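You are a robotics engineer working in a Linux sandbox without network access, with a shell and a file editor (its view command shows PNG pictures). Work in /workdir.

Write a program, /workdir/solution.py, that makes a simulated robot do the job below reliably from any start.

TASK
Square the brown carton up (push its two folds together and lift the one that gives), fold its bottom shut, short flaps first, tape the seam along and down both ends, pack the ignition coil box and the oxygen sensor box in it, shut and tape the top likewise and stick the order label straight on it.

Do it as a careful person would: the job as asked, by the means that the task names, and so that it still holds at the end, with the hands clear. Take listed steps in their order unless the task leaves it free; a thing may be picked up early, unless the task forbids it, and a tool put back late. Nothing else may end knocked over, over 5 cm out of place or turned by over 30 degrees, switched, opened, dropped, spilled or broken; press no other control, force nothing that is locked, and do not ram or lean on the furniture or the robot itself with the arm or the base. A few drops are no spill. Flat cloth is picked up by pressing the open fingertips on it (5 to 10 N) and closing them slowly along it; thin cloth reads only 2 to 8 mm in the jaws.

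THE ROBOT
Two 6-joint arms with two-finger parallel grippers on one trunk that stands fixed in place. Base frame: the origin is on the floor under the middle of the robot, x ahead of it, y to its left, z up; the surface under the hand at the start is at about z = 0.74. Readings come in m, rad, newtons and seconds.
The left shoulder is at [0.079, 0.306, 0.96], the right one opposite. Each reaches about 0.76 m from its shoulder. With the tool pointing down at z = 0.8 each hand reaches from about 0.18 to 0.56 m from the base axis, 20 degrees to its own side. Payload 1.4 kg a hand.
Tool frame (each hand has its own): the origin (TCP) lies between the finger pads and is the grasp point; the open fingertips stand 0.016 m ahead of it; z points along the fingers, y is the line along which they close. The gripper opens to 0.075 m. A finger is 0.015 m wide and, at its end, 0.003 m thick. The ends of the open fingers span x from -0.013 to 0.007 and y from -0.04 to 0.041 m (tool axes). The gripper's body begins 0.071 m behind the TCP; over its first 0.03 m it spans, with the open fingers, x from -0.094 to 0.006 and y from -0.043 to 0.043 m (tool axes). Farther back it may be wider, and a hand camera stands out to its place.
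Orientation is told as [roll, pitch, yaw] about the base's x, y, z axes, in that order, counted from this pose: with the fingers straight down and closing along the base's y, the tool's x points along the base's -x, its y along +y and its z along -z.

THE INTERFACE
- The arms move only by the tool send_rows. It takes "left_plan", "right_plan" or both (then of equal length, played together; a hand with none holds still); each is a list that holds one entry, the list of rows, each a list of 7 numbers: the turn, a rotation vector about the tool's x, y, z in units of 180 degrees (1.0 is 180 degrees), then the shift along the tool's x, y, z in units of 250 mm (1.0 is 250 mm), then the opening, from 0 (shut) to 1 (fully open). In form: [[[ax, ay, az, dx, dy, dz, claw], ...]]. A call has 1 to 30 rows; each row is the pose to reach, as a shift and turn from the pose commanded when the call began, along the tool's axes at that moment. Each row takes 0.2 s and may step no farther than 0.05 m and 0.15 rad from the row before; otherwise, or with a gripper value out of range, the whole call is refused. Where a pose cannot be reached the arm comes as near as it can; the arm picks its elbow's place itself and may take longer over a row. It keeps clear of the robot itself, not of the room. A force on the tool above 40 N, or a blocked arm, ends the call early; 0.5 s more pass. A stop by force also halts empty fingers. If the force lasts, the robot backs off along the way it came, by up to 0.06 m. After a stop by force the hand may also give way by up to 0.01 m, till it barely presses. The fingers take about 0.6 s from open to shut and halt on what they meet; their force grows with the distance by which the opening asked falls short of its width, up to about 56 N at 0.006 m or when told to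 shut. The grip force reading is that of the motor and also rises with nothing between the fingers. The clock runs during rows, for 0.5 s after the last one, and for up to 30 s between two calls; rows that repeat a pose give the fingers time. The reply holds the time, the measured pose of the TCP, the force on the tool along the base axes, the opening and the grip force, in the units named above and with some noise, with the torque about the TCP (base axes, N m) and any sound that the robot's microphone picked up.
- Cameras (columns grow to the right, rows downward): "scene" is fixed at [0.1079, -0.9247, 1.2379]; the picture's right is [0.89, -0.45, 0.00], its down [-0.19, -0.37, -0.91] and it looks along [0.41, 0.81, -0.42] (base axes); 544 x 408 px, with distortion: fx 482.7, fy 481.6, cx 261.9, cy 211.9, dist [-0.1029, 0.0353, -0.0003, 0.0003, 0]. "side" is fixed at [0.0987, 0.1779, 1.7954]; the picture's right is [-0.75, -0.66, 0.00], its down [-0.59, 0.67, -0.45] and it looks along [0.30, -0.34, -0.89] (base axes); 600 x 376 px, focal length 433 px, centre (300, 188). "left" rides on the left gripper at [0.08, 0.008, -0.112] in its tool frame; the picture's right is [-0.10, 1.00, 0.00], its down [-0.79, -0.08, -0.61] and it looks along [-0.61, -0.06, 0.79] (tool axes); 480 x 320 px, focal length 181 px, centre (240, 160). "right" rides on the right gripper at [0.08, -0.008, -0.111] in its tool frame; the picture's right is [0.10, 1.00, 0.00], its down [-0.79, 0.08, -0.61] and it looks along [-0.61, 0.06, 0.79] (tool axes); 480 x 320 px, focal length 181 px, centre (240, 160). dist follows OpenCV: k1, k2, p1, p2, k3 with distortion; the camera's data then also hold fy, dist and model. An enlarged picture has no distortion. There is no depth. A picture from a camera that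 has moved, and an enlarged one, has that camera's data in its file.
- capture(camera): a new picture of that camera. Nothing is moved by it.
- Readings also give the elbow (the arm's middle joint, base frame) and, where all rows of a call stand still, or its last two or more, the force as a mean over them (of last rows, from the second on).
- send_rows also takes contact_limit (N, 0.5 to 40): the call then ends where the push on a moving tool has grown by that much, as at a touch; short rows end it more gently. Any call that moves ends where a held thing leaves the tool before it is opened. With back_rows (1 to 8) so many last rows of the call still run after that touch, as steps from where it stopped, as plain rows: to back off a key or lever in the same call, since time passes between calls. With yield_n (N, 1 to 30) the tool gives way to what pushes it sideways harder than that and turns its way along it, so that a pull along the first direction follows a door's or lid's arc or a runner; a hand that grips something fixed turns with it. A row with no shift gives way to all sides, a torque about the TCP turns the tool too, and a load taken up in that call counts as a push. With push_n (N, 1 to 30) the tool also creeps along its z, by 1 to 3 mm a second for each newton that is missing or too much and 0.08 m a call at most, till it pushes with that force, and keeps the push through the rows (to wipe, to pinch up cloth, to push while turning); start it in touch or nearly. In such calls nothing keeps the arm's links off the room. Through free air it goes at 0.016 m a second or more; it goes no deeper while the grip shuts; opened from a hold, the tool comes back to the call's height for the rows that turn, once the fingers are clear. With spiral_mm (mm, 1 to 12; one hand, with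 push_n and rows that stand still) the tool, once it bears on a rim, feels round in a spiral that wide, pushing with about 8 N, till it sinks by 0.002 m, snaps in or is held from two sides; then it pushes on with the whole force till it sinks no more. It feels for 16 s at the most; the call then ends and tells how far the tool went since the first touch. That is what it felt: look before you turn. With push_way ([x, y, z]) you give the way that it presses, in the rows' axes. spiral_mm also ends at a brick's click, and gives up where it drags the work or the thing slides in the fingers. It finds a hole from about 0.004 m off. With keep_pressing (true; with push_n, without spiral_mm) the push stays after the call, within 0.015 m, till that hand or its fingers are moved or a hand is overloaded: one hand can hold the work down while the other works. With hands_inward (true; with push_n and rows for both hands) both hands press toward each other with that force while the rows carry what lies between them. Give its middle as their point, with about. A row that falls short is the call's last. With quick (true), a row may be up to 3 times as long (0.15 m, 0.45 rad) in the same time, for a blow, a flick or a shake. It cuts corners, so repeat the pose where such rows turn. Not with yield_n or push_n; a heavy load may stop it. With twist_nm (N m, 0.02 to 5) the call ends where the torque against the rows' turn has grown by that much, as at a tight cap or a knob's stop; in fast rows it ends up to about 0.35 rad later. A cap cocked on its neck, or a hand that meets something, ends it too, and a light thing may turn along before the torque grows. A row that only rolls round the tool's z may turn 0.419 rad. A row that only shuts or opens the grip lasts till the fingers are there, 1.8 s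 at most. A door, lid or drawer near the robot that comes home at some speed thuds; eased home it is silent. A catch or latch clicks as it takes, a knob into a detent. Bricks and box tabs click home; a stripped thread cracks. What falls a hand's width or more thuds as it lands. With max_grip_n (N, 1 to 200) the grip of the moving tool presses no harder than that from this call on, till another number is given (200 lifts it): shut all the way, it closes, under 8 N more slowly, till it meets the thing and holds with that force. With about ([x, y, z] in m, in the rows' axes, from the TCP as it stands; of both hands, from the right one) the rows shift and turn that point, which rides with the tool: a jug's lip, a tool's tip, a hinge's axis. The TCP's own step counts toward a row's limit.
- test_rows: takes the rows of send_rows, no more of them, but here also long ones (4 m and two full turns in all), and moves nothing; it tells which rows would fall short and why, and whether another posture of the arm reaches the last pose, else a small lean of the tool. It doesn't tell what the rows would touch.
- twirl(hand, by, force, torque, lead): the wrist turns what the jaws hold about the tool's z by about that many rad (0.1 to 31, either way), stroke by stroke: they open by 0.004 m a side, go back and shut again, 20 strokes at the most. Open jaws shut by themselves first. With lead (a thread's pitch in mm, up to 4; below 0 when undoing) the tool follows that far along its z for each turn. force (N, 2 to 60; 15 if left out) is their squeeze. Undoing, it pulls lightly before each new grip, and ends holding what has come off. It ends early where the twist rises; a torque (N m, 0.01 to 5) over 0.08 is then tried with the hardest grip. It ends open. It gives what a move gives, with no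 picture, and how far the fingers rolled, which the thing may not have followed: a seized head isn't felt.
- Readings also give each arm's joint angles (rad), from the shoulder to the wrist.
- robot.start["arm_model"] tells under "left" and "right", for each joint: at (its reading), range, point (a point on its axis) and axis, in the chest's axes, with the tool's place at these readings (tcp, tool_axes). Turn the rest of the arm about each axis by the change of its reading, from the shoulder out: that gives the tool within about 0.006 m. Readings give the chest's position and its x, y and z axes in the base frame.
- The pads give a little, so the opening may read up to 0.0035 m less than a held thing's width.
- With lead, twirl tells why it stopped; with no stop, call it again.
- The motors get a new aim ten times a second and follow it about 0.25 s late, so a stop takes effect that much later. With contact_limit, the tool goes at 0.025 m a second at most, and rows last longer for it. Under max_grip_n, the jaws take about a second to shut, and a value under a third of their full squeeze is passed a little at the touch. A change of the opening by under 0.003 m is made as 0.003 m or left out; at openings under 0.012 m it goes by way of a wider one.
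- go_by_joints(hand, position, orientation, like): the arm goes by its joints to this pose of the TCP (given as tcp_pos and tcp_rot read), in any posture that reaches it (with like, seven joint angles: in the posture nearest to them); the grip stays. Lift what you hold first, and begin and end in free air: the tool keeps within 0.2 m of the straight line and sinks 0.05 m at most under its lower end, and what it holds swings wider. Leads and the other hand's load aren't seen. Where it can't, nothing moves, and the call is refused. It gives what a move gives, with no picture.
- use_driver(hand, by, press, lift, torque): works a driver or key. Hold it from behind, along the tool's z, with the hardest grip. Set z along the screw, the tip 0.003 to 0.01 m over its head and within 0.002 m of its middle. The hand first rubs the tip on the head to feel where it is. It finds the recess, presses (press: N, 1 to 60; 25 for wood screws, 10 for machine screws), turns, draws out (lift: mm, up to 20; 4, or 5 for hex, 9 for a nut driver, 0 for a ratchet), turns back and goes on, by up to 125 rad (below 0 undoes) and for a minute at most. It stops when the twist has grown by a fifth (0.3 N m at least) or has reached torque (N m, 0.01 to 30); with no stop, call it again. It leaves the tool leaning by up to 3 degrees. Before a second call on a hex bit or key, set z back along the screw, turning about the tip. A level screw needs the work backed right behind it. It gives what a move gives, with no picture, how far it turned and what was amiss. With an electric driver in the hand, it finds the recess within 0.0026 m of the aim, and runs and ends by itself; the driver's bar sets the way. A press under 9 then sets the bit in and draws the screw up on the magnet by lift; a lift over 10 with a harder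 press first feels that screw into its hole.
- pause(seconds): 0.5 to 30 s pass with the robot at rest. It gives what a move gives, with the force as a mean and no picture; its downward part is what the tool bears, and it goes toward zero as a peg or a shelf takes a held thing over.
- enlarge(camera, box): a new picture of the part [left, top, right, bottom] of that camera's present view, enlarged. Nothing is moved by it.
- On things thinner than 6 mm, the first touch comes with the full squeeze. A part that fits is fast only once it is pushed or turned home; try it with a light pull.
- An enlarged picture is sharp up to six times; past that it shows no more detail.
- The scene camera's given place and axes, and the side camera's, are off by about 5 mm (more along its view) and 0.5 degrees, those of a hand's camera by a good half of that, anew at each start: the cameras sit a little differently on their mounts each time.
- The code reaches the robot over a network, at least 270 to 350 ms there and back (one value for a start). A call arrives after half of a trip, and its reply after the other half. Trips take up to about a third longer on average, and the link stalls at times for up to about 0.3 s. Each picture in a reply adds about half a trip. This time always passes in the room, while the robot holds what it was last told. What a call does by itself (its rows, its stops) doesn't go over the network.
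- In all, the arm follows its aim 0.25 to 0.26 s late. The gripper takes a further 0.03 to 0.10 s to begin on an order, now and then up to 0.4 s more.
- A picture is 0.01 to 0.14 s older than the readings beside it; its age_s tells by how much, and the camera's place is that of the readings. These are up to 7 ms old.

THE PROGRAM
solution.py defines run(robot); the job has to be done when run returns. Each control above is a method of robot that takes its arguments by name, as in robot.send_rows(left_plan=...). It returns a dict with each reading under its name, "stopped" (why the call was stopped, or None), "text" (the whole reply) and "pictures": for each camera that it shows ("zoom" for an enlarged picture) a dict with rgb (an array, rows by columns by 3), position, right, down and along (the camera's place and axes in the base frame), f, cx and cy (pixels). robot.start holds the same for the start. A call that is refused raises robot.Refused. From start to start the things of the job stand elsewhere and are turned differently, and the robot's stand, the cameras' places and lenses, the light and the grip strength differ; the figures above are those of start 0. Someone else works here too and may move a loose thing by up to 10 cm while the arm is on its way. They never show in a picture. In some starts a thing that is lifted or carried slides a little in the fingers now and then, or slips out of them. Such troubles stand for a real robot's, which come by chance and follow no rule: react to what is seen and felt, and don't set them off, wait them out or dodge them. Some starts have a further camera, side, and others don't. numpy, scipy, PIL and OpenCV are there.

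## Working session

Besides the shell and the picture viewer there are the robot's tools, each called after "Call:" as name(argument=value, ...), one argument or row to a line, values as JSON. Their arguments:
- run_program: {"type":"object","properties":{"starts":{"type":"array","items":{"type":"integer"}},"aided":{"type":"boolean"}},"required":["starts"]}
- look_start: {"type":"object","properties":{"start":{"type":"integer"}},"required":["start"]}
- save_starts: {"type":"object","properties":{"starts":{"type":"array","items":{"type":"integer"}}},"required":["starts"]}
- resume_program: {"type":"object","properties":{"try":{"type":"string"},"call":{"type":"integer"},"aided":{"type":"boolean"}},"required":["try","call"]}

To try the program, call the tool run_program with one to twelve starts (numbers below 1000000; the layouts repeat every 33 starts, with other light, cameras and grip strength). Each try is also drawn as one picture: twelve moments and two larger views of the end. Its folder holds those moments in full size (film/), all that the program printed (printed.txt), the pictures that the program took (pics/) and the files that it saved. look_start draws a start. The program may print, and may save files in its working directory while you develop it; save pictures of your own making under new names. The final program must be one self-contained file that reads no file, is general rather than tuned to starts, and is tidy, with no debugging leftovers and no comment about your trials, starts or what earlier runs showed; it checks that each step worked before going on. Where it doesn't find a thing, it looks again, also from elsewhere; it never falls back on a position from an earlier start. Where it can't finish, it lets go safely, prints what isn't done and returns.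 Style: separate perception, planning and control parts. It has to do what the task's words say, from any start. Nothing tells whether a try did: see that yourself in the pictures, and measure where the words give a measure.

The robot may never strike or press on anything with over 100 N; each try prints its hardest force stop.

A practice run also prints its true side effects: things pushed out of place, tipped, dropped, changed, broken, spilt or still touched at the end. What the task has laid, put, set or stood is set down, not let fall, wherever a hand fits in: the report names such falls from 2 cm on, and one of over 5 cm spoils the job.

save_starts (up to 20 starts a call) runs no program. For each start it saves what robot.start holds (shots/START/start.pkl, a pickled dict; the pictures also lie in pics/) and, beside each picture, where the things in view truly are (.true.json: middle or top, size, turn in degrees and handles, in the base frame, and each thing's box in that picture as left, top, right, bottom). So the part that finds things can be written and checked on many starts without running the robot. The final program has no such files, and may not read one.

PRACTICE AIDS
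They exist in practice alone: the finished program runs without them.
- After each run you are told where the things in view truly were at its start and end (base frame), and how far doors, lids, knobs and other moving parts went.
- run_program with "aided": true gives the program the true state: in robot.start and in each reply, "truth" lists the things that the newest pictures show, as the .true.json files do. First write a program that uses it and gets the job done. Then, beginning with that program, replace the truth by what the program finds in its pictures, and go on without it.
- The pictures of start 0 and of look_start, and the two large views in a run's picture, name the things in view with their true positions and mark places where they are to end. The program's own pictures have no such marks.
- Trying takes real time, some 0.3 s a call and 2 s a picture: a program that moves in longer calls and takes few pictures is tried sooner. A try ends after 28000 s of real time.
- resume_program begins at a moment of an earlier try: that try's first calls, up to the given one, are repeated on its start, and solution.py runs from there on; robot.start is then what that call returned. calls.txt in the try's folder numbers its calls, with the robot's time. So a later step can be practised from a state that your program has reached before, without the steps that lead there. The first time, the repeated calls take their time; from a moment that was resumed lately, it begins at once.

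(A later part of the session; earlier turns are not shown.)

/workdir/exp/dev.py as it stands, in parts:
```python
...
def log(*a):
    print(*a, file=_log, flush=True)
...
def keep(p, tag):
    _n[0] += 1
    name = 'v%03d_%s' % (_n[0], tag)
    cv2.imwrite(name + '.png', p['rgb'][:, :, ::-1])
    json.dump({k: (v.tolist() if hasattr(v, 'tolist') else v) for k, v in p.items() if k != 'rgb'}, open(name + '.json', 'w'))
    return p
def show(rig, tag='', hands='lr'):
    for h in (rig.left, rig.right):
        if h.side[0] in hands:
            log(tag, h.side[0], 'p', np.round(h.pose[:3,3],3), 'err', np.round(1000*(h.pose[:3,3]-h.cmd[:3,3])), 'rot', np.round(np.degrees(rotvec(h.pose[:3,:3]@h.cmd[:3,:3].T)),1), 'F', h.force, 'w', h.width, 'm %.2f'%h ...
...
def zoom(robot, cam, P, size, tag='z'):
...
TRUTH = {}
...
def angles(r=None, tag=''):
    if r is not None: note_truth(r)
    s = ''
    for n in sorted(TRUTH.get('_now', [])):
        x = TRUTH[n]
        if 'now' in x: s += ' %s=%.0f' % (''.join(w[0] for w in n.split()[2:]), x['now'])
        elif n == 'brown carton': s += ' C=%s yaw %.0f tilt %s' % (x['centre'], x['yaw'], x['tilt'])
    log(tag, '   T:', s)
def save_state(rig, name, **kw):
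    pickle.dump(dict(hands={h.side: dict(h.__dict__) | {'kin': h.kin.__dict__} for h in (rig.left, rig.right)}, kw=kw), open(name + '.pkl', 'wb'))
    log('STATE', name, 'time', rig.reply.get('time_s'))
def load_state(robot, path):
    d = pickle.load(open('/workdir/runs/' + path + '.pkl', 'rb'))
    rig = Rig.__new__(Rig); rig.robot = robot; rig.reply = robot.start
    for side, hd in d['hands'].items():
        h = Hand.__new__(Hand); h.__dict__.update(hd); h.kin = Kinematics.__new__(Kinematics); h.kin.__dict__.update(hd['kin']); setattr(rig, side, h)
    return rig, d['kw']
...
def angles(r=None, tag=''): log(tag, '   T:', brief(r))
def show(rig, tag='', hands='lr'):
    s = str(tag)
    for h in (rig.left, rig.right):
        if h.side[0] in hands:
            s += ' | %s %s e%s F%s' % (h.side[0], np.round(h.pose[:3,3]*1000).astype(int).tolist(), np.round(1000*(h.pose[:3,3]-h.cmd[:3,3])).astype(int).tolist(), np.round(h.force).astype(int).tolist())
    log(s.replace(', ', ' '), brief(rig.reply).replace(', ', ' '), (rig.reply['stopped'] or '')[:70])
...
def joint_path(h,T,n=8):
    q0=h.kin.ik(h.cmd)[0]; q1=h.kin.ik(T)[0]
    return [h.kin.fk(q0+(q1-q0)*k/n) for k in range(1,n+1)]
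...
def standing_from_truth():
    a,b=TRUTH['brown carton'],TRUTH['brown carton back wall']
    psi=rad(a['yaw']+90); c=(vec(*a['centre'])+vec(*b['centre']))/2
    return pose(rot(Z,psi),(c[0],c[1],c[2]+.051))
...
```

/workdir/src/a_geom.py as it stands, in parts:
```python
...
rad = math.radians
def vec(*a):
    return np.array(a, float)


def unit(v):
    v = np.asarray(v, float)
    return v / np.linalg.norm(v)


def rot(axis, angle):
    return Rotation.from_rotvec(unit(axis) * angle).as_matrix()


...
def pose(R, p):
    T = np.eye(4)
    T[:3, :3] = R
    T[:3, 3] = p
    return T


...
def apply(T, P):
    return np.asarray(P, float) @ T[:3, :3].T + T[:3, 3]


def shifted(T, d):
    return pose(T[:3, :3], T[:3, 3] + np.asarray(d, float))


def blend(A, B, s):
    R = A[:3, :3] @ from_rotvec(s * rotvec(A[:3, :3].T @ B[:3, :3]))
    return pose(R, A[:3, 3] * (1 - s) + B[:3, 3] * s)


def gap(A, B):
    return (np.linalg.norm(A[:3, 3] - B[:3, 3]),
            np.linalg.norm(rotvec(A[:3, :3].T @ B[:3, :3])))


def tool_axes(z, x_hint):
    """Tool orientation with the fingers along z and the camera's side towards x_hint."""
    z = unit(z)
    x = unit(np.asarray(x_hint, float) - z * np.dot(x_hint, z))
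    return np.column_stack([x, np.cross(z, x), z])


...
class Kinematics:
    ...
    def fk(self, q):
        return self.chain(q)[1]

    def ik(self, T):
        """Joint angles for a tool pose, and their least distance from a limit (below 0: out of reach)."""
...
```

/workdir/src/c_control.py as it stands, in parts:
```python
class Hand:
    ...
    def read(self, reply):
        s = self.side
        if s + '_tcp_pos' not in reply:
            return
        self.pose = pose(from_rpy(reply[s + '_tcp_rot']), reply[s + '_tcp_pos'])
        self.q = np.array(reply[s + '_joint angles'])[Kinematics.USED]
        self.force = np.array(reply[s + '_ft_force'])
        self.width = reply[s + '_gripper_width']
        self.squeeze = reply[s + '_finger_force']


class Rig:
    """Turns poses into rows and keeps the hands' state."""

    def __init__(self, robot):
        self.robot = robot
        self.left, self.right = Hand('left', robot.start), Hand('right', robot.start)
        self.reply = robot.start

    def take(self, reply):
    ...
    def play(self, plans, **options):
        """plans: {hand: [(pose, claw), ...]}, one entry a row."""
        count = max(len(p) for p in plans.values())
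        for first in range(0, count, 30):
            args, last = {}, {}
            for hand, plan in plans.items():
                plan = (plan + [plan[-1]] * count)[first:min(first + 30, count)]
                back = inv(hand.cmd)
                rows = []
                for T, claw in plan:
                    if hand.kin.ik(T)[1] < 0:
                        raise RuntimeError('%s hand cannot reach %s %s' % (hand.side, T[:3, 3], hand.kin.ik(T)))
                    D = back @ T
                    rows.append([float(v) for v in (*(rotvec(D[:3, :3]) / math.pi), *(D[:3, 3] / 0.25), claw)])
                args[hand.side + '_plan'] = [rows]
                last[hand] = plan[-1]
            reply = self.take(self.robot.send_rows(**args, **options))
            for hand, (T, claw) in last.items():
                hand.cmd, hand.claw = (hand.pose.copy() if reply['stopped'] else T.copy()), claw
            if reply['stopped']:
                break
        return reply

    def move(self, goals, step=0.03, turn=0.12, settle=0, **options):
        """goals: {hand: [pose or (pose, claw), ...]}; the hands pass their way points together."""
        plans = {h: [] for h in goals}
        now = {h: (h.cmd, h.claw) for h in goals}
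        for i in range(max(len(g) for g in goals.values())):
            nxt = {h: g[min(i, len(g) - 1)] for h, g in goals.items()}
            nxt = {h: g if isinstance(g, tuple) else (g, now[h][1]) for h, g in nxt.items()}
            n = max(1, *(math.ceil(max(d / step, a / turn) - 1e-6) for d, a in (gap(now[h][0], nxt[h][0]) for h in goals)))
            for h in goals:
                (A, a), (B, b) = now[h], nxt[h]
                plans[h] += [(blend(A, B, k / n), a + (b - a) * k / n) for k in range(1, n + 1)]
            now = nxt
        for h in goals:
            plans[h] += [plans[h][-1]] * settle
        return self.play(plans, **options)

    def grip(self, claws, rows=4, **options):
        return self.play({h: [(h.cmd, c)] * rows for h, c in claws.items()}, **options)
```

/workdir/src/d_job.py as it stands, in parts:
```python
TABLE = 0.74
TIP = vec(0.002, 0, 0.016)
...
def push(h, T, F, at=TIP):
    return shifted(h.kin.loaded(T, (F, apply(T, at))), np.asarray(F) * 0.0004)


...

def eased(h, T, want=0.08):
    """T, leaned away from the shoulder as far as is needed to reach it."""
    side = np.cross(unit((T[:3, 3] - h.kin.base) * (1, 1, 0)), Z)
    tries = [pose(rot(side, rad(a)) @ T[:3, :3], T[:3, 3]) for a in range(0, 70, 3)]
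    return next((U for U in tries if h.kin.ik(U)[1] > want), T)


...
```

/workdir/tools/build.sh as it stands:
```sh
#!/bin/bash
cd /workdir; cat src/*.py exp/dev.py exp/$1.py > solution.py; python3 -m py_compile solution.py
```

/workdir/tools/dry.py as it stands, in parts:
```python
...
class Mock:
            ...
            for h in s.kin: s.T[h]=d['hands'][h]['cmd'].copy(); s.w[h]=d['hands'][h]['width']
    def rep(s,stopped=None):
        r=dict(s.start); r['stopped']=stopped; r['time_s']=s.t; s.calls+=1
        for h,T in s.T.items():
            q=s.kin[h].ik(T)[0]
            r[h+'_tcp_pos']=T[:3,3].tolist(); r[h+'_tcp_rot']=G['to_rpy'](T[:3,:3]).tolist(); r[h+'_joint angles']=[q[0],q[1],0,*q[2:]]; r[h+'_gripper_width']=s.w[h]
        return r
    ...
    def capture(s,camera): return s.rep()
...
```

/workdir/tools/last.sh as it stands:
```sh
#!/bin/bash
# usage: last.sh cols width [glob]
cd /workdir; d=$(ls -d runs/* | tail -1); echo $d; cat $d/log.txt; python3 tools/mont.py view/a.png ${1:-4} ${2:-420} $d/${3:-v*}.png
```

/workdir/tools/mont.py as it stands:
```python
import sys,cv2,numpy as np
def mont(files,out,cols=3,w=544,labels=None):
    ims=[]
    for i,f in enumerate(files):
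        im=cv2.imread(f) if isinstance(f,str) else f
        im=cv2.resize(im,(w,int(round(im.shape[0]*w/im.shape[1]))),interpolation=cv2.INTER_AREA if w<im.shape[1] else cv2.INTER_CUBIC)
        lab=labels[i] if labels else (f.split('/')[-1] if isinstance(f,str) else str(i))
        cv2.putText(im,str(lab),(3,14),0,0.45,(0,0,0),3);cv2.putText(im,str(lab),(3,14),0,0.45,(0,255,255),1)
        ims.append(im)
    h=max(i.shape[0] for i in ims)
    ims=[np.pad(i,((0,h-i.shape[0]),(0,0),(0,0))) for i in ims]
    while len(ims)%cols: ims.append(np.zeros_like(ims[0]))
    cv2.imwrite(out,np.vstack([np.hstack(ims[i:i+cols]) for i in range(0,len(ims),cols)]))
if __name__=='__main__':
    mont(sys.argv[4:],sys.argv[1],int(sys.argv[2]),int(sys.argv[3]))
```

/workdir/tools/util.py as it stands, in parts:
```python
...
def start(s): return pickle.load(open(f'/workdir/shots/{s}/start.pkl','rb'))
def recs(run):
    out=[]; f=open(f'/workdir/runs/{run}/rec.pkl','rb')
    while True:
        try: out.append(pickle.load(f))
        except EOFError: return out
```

```bash
cd /workdir && cat > exp/e6.py <<'EOF'
def G(p,psi,pitch,r=.05):
    ex=rot(Z,psi)@X; ey=np.cross(Z,ex)
    zt=ex*math.cos(rad(pitch))-Z*math.sin(rad(pitch))
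    return pose(tool_axes(zt,-ey),p-zt*r)
def run(robot):
    rig,kw=load_state(robot,'025_start13/tube'); L,R=rig.left,rig.right
    zoom(robot,'side',(.42,-.15,.8),0.5)
    t=TRUTH['brown carton']; psi=rad(t['yaw']+90); ey=rot(Z,psi)@Y; ex=rot(Z,psi)@X
    H=vec(*TRUTH['brown carton back wall']['centre'])-ex*.051
    A=shifted(G(H,psi,25),-Z*.018)
    R.claw=1
    up=G(H+Z*.09-ex*.02,psi,45,.09)
    rig.move({R:joint_path(R,up)+[shifted(A,-ex*.055+Z*.03),shifted(A,-ex*.045+Z*.005),A],L:[shifted(L.cmd,vec(-.03,.08,.06))]}); show(rig,'pre','r')
    keep(robot.capture(camera='right')['pictures']['right'],'r')
    rig.move({R:[(blend(A,G(H,psi,25),.6),.3),(G(H,psi,25),0)]},step=.004,settle=5,max_grip_n=15); show(rig,'grip','r'); log(R.width,R.squeeze)
    zoom(robot,'side',(.42,-.15,.85),0.5)
    def at(x,y,z): return vec(x,y,.74+z)
    rig.move({R:[G(at(H[0],H[1],.19),psi,45),G(at(H[0]-.01,H[1]-.01,.225),psi,65),G(at(H[0]-.02,H[1]-.02,.25),psi,78)]},step=.012,turn=.08); show(rig,'hang','r')
    zoom(robot,'side',(.42,-.15,.85),0.5)
    ps=rad(25); e2=rot(Z,ps)@X; c=vec(.41,-.16,.74)
    def roll(al): 
        a=rad(al+40); return c-e2*.075-e2*.232*math.cos(a)+Z*.232*math.sin(a)
    rig.move({R:[G(roll(55)+Z*.02,ps,78)]},step=.012,turn=.06); show(rig,'carried','r')
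    for al,p in((60,78),(70,78),(80,76),(90,75)):
        rig.move({R:[G(roll(al),ps,p)]},step=.008); show(rig,al,'r')
    zoom(robot,'side',(.42,-.15,.85),0.5)
    save_state(rig,'held')
    rig.move({R:[(R.cmd,.5)]},settle=3)
    rig.move({R:[eased(R,shifted(R.cmd,Z*.05))]},step=.015); show(rig,'free','r')
    zoom(robot,'side',(.42,-.15,.85),0.5)
    save_state(rig,'stood')
EOF
tools/build.sh e6 && python3 tools/dry.py 13 025_start13/tube | head -3
```

```text
dry ok 16 calls 29 s
```

Call:
resume_program(
  try="025_start13",
  call=33,
  aided=true,
)

```text
start 13: the program ran to its end; ended at 120 s after 17 calls; force stops 0; side effects: none; picture: runs/032_start13/film.png
truly, at the start (base frame, m): brown carton middle [0.407, -0.147, 0.742], turned -106.0 degrees; ignition coil box middle [0.535, 0.071, 0.762], turned -91.0 degrees; brown carton inside top [0.364, -0.134, 0.818], turned -106.0 degrees; oxygen sensor box middle [0.316, 0.153, 0.76], turned 83.0 degrees; order label middle [0.425, 0.237, 0.815], turned -83.0 degrees; brown carton front bottom flap middle [0.322, -0.122, 0.742], turned to 0.0 degrees (shut 90.0, open 0.0); brown carton left bottom flap middle [0.334, -0.094, 0.748], turned to 0.0 degrees (shut 90.0, open 0.0); brown carton left wall middle [0.416, -0.118, 0.748], turned to 2.0 degrees (shut 90.0, open 0.0); brown carton back wall middle [0.365, -0.291, 0.751], turned to 178.0 degrees (shut 90.0, open 0.0); brown carton back bottom flap middle [0.28, -0.266, 0.751], turned to 0.0 degrees (shut 90.0, open 0.0); brown carton front top flap middle [0.492, -0.172, 0.742], turned to 0.0 degrees (shut 90.0, open 0.0); brown carton left top flap middle [0.497, -0.142, 0.748], turned to 0.0 degrees (shut 90.0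, open 0.0); brown carton back top flap middle [0.45, -0.316, 0.751], turned to 0.0 degrees (shut 90.0, open 0.0); label feeder middle [0.458, 0.241, 0.777], turned -83.0 degrees; red tape gun middle [0.473, -0.476, 0.769], turned -15.0 degrees; leaflet middle [0.723, -0.099, 0.873], turned -89.0 degrees
truly, at the end (base frame, m): brown carton middle [0.304, -0.151, 0.866], turned -66.0 degrees; ignition coil box middle [0.319, 0.307, 0.762], turned -92.0 degrees; brown carton inside top [0.374, -0.12, 0.911], turned -66.0 degrees; oxygen sensor box middle [0.316, 0.153, 0.76], turned 83.0 degrees; order label middle [0.425, 0.237, 0.815], turned -83.0 degrees; brown carton back bottom flap middle [0.456, -0.134, 0.955], turned to 0.6 degrees (shut 90.0, open 0.0); brown carton right bottom flap middle [0.423, -0.241, 0.951], turned to -0.7 degrees (shut 90.0, open 0.0); brown carton back wall middle [0.457, -0.134, 0.866], turned to 107.7 degrees (shut 90.0, open 0.0); brown carton left bottom flap middle [0.338, -0.045, 0.951], turned to 0.0 degrees (shut 90.0, open 0.0); brown carton front bottom flap middle [0.304, -0.151, 0.955], turned to 0.2 degrees (shut 90.0, open 0.0); label feeder middle [0.458, 0.241, 0.777], turned -83.0 degrees; brown carton right wall middle [0.423, -0.241, 0.866], turned to 72.3 degrees (shut 90.0, open 0.0); brown carton left wall middle [0.338, -0.045, 0.866], turned to 72.3 degrees (shut 90.0, open 0.0); brown carton back top flap middle [0.457, -0.134, 0.778], turned to 0.2 degrees (shut 90.0, open 0.0); brown carton right top flap middle [0.423, -0.241, 0.782], turned to 0.0 degrees (shut 90.0, open 0.0); brown carton left top flap middle [0.338, -0.045, 0.782], turned to 0.1 degrees (shut 90.0, open 0.0)
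truly, parts that move: brown carton front bottom flap turns from 90 (shut) to 0 (open) degrees: 0 at the start, 0 to 0.2 on the way, 0.2 at the end; brown carton left bottom flap turns from 90 (shut) to 0 (open) degrees: 0 at the start, 0 to 0 on the way, 0 at the end; brown carton left wall turns from 90 (shut) to 0 (open) degrees: 2 at the start, 2 to 82.6 on the way, 72.3 at the end; brown carton back wall turns from 90 (shut) to 0 (open) degrees: 178 at the start, 97.4 to 178 on the way, 107.7 at the end; brown carton back bottom flap turns from 90 (shut) to 0 (open) degrees: 0 at the start, -5.5 to 10.8 on the way, 0.6 at the end; brown carton front top flap turns from 90 (shut) to 0 (open) degrees: 0 at the start, 0 to 0 on the way, 0 at the end; brown carton left top flap turns from 90 (shut) to 0 (open) degrees: 0 at the start, 0 to 1 on the way, 0.1 at the end; brown carton back top flap turns from 90 (shut) to 0 (open) degrees: 0 at the start, 0 to 0.2 on the way, 0.2 at the end
```

```bash
cd /workdir && tools/last.sh 3 420
```

```text
runs/032_start13
pre | r [342 -128 898] e[-1 -3 1] F[-1 -2 1]  C=[0.439 -0.108 0.742] y-91 t0 ltf=1 lw=83 
grip | r [341 -127 913] e[-2 -2 -2] F[0 0 -2]  C=[0.439 -0.107 0.745] y-91 t1 bbf=-1 ltf=1 lw=82 
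0.0371 0.5
hang | r [355 -145 1038] e[-3 1 -1] F[-3 -2 -3]  C=[0.242 -0.095 0.892] y-92 t73 bbf=-6 lw=72 
carried | r [350 -187 1038] e[-1 1 -2] F[1 1 0]  C=[0.22 -0.19 0.895] y-66 t74 bbf=-6 lw=72 
60 | r [368 -180 1020] e[-2 -1 3] F[1 1 0]  C=[0.239 -0.182 0.875] y-66 t73 bbf=-6 lw=72 
70 | r [400 -163 1007] e[-5 0 0] F[-2 0 -2]  C=[0.27 -0.166 0.864] y-66 t74 bbf=-6 lw=72 
80 | r [430 -148 992] e[-6 -1 3] F[-1 0 0]  C=[0.291 -0.157 0.865] y-66 t81 bbf=2 lw=73 
90 | r [458 -137 971] e[-7 -3 5] F[-2 -1 0]  C=[0.31 -0.149 0.866] y-66 t90 bbf=11 lw=72 rbf=-1 
STATE held time 115.5
free | r [463 -135 1020] e[-2 -1 3] F[-2 -1 -2]  C=[0.304 -0.151 0.866] y-66 t90 bbf=1 lw=72 rbf=-1 
STATE stood time 119.4
```

View /workdir/view/a.png

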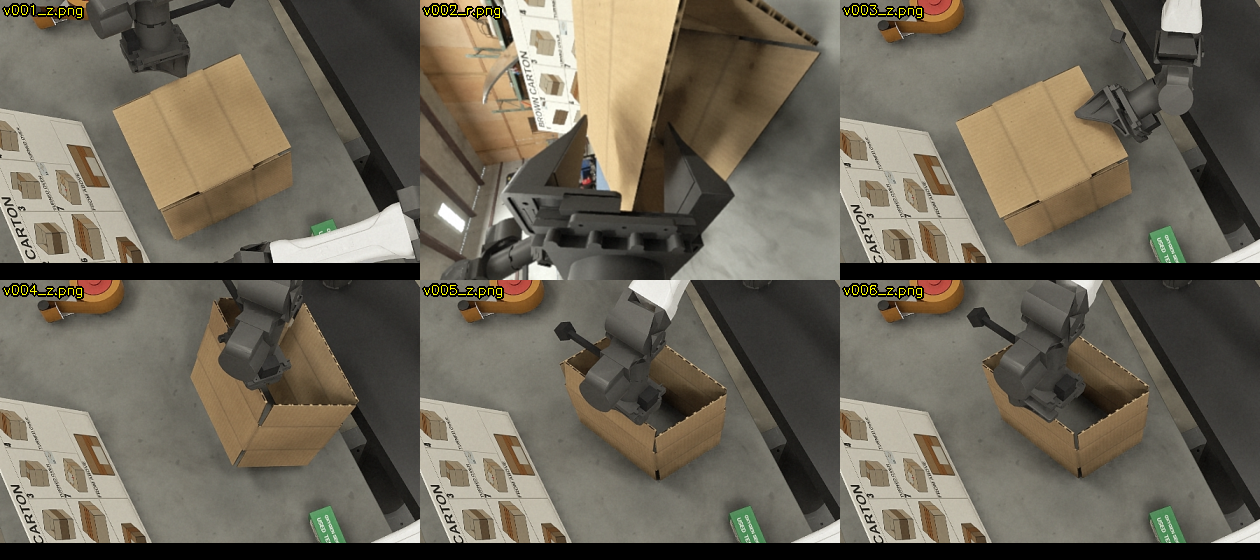

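```bash
cd /workdir
cat >> src/d_job.py <<'EOF'


def flap_grasp(p, psi, pitch, r=.05):
    ex = rot(Z, psi) @ X
    zt = ex * math.cos(rad(pitch)) - Z * math.sin(rad(pitch))
    return pose(tool_axes(zt, np.cross(ex, Z)), p - zt * r)


def stand_up(rig, H, psi, c, ps):
    L, R = rig.left, rig.right
    G = flap_grasp
    ex, ey = rot(Z, psi) @ X, rot(Z, psi) @ Y
    A = shifted(G(H, psi, 25), -Z * .018)
    R.claw = 1
    up = G(H + Z * .09 - ex * .02, psi, 45, .09)
    rig.move({R: joint_path(R, up) + [shifted(A, -ex * .055 + Z * .03), shifted(A, -ex * .045 + Z * .005), A]}); show(rig, 'pre', 'r')
    rig.move({R: [(G(H, psi, 15), .25)]}, step=.004, max_grip_n=200)
    rig.grip({R: 0}, rows=2); show(rig, 'grip', 'r'); log(R.width, R.squeeze)
    def at(x, y, z): return (H + ex * x + ey * y) * (1, 1, 0) + Z * (TABLE + z)
    rig.move({R: [G(at(0, .008, .19), psi, 38), G(at(.01, .016, .228), psi, 60), G(at(.02, .016, .25), psi, 78)]}, step=.012, turn=.08); show(rig, 'hang', 'r')
    e2 = rot(Z, ps) @ X
    def roll(al):
        a = rad(al + 40)
        return c - e2 * .075 - e2 * .232 * math.cos(a) + Z * .232 * math.sin(a)
    rig.move({R: [G(roll(72) + Z * .025, ps, 78)]}, step=.012, turn=.06); show(rig, 'carried', 'r')
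    left = np.cross(Z, e2)
    rig.move({R: [G(roll(al) + left * s, ps, 78) for al, s in ((74, .003), (82, .008), (90, .012))]}, step=.008); show(rig, 'down', 'r')
    rig.grip({R: .5}, rows=2)
    rig.move({R: [eased(R, shifted(R.cmd, Z * .06))]}, step=.015); show(rig, 'free', 'r')
EOF
cat > exp/e10.py <<'EOF'
def flap_pose(h,B,n,half,a,t,F,r=.055,s=0):
    n=B[:3,:3]@n; c,sn=math.cos(rad(a)),math.sin(rad(a))
    out=Z*sn-n*c
    p=B[:3,3]-n*half+np.cross(Z,n)*s+r*(Z*c+n*sn)+out*.006
    away=unit((p-h.kin.base)*(1,1,0))
    o=tool_axes(-Z+n*math.tan(rad(t)),-away)
    T=eased(h,pose(o,p),.15); T=pose(T[:3,:3],p-T[:3,:3]@TIP)
    return push(h,T,-F*out)
def run(robot):
    rig,kw=load_state(robot,'025_start13/tube'); L,R=rig.left,rig.right
    zoom(robot,'side',(.42,-.15,.8),0.5)
    t=TRUTH['brown carton']; psi=rad(t['yaw']+90)
    H=vec(*TRUTH['brown carton back wall']['centre'])-rot(Z,psi)@X*.051
    rig.move({L:[shifted(L.cmd,vec(-.03,.06,.08))]})
    stand_up(rig,H,psi,vec(.41,-.16,.74),rad(25))
    zoom(robot,'side',(.42,-.15,.85),0.5); angles()
    save_state(rig,'stood')
    B=standing_from_truth(); log(B[:3,3])
    if B[2,3]<.9: B=pose(rot(Z,rad(25)),(.41,-.16,.917))
    N={L:-Y,R:Y}
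    L.claw=R.claw=0
    rig.move({h:joint_path(h,shifted(flap_pose(h,B,N[h],.135,0,40,0),Z*.06))+[flap_pose(h,B,N[h],.125,0,40,0)] for h in(L,R)}); show(rig,'pre')
    for w in ((0,40,1),(15,40,1.5),(30,40,2),(45,35,2.5),(60,30,3),(75,25,3),(90,25,3),(110,22,3),(125,20,3),(140,15,4)):
        rig.move({h:[flap_pose(h,B,N[h],.105,*w)] for h in(L,R)},step=.008); show(rig,w[0])
        if w[0] in (45,90,140): zoom(robot,'side',(.42,-.15,.85),0.5)
    rig.move({h:[flap_pose(h,B,N[h],.105,a,20,0) for a in(110,80,50,20)] for h in(L,R)},step=.012); show(rig,'  rest')
    zoom(robot,'side',(.42,-.15,.85),0.5); angles()
    save_state(rig,'short')
EOF
tools/build.sh e10 && python3 tools/dry.py 13 025_start13/tube | head -3
```

```text
DRY FAIL RuntimeError('right hand cannot reach [ 0.2705 -0.2639  0.7607] (array([ 1.0442,  1.1722,  2.9283, -1.5952,  2.7398, -0.6764]), -0.05931141560106967)')
  524 stand_up(rig,H,psi,vec(.41,-.16,.74),rad(25))
  387 rig.move({R: [(G(H, psi, 15), .25)]}, step=.004, max_grip_n=200)
```

```bash
cd /workdir && python3 - <<'EOF'
s=open('tools/dry.py').read()
s=s.replace("    def rep(s,","""            import re
            run,name=state.split('/'); t=float(re.findall('STATE %s time (.*)'%name,open('/workdir/runs/%s/log.txt'%run).read())[-1]); T={x['name']:x for x in s.start['truth']}
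            for x in recs(run):
                if x['r']['time_s']<=t+.01 and x['r'].get('truth'):
                    tt=x['r']['truth']; T.update({y['name']:y for y in (tt['things'] if isinstance(tt,dict) else tt)})
            s.start['truth']=list(T.values())
            print('call',[l.split()[0] for l in open('/workdir/runs/%s/calls.txt'%run) if len(l.split())>1 and l.split()[1]=='%.1f'%t])
    def rep(s,""",1)
open('tools/dry.py','w').write(s)
EOF
python3 tools/dry.py 13 025_start13/tube | head -4
```

```text
call ['33']
DRY FAIL RuntimeError('right hand cannot reach [ 0.4715 -0.1827  1.0207] (array([ 0.296 ,  0.6136,  0.8333,  1.5426,  1.3771, -1.1727]), -0.006706678812624434)')
  531 rig.move({h:joint_path(h,shifted(flap_pose(h,B,N[h],.135,0,40,0),Z*.06))+[flap_pose(h,B,N[h],.125,0,40,0)] for h in(L,R)}); show(rig,'pre')
  250 return self.play(plans, **options)
```

```bash
cd /workdir && python3 - <<'EOF'
s=open('src/c_control.py').read()
s=s.replace("""                    if hand.kin.ik(T)[1] < 0:
                        raise RuntimeError('%s hand cannot reach %s %s' % (hand.side, T[:3, 3], hand.kin.ik(T)))
""","")
s=s.replace("""        plans = {h: [] for h in goals}
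""","""        plans = {h: [] for h in goals}
""")
s=s.replace("""        count = max(len(p) for p in plans.values())
""","""        count = max(len(p) for p in plans.values())
        plans = {h: [(h.within_reach(T), claw) for T, claw in plan] for h, plan in plans.items()}
""")
s=s.replace("""class Rig:""","""    def within_reach(self, T):
        q, margin = self.kin.ik(T)
        if margin > 0.01:
            return T
        near = self.kin.fk(np.clip(q, self.kin.range[:, 0] + 0.01, self.kin.range[:, 1] - 0.01))
        if gap(near, T)[0] > 0.015:
            raise RuntimeError('%s hand cannot reach %s %s' % (self.side, T[:3, 3], self.kin.ik(T)))
        return near


class Rig:""").replace("_finger_force']\n\n\n    def within","_finger_force']\n\n    def within")
open('src/c_control.py','w').write(s)
s=open('src/d_job.py').read()
s=s.replace('''def eased(h, T, want=0.08):
    """T, leaned away from the shoulder as far as is needed to reach it."""
    side = np.cross(unit((T[:3, 3] - h.kin.base) * (1, 1, 0)), Z)
    tries = [pose(rot(side, rad(a)) @ T[:3, :3], T[:3, 3]) for a in range(0, 70, 3)]
''','''def eased(h, T, want=0.08, at=(0, 0, 0)):
    """T, leaned away from the shoulder as far as is needed to reach it."""
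    side = np.cross(unit((T[:3, 3] - h.kin.base) * (1, 1, 0)), Z)
    turns = [rot(side, rad(a)) @ T[:3, :3] for a in range(0, 70, 2)]
    tries = [pose(R, apply(T, at) - R @ at) for R in turns]
''')
open('src/d_job.py','w').write(s)
s=open('exp/e10.py').read()
s=s.replace("T=eased(h,pose(o,p),.15); T=pose(T[:3,:3],p-T[:3,:3]@TIP)","T=eased(h,pose(o,p-o@TIP),.15,TIP)").replace("shifted(flap_pose(h,B,N[h],.135,0,40,0),Z*.06)","eased(h,shifted(flap_pose(h,B,N[h],.135,0,40,0),Z*.06))")
open('exp/e10.py','w').write(s)
EOF
tools/build.sh e10 && python3 tools/dry.py 13 025_start13/tube | head -4
```

```text
call ['33']
dry ok 27 calls 46 s
```

```bash
cd /workdir && ls src exp tools && wc -l src/*.py exp/dev.py exp/e10.py
```

```text
exp:
dev.py
e1.py
e10.py
e11.py
e2.py
e3.py
e4.py
e5.py
e6.py
e7.py
e8.py
e9.py

src:
a_geom.py
c_control.py
d_job.py

tools:
build.sh
dry.py
gunsearch.py
kin.py
last.sh
lay.py
mont.py
pinchsearch.py
util.py
  177 src/a_geom.py
   84 src/c_control.py
  147 src/d_job.py
  110 exp/dev.py
   28 exp/e10.py
  546 total
```

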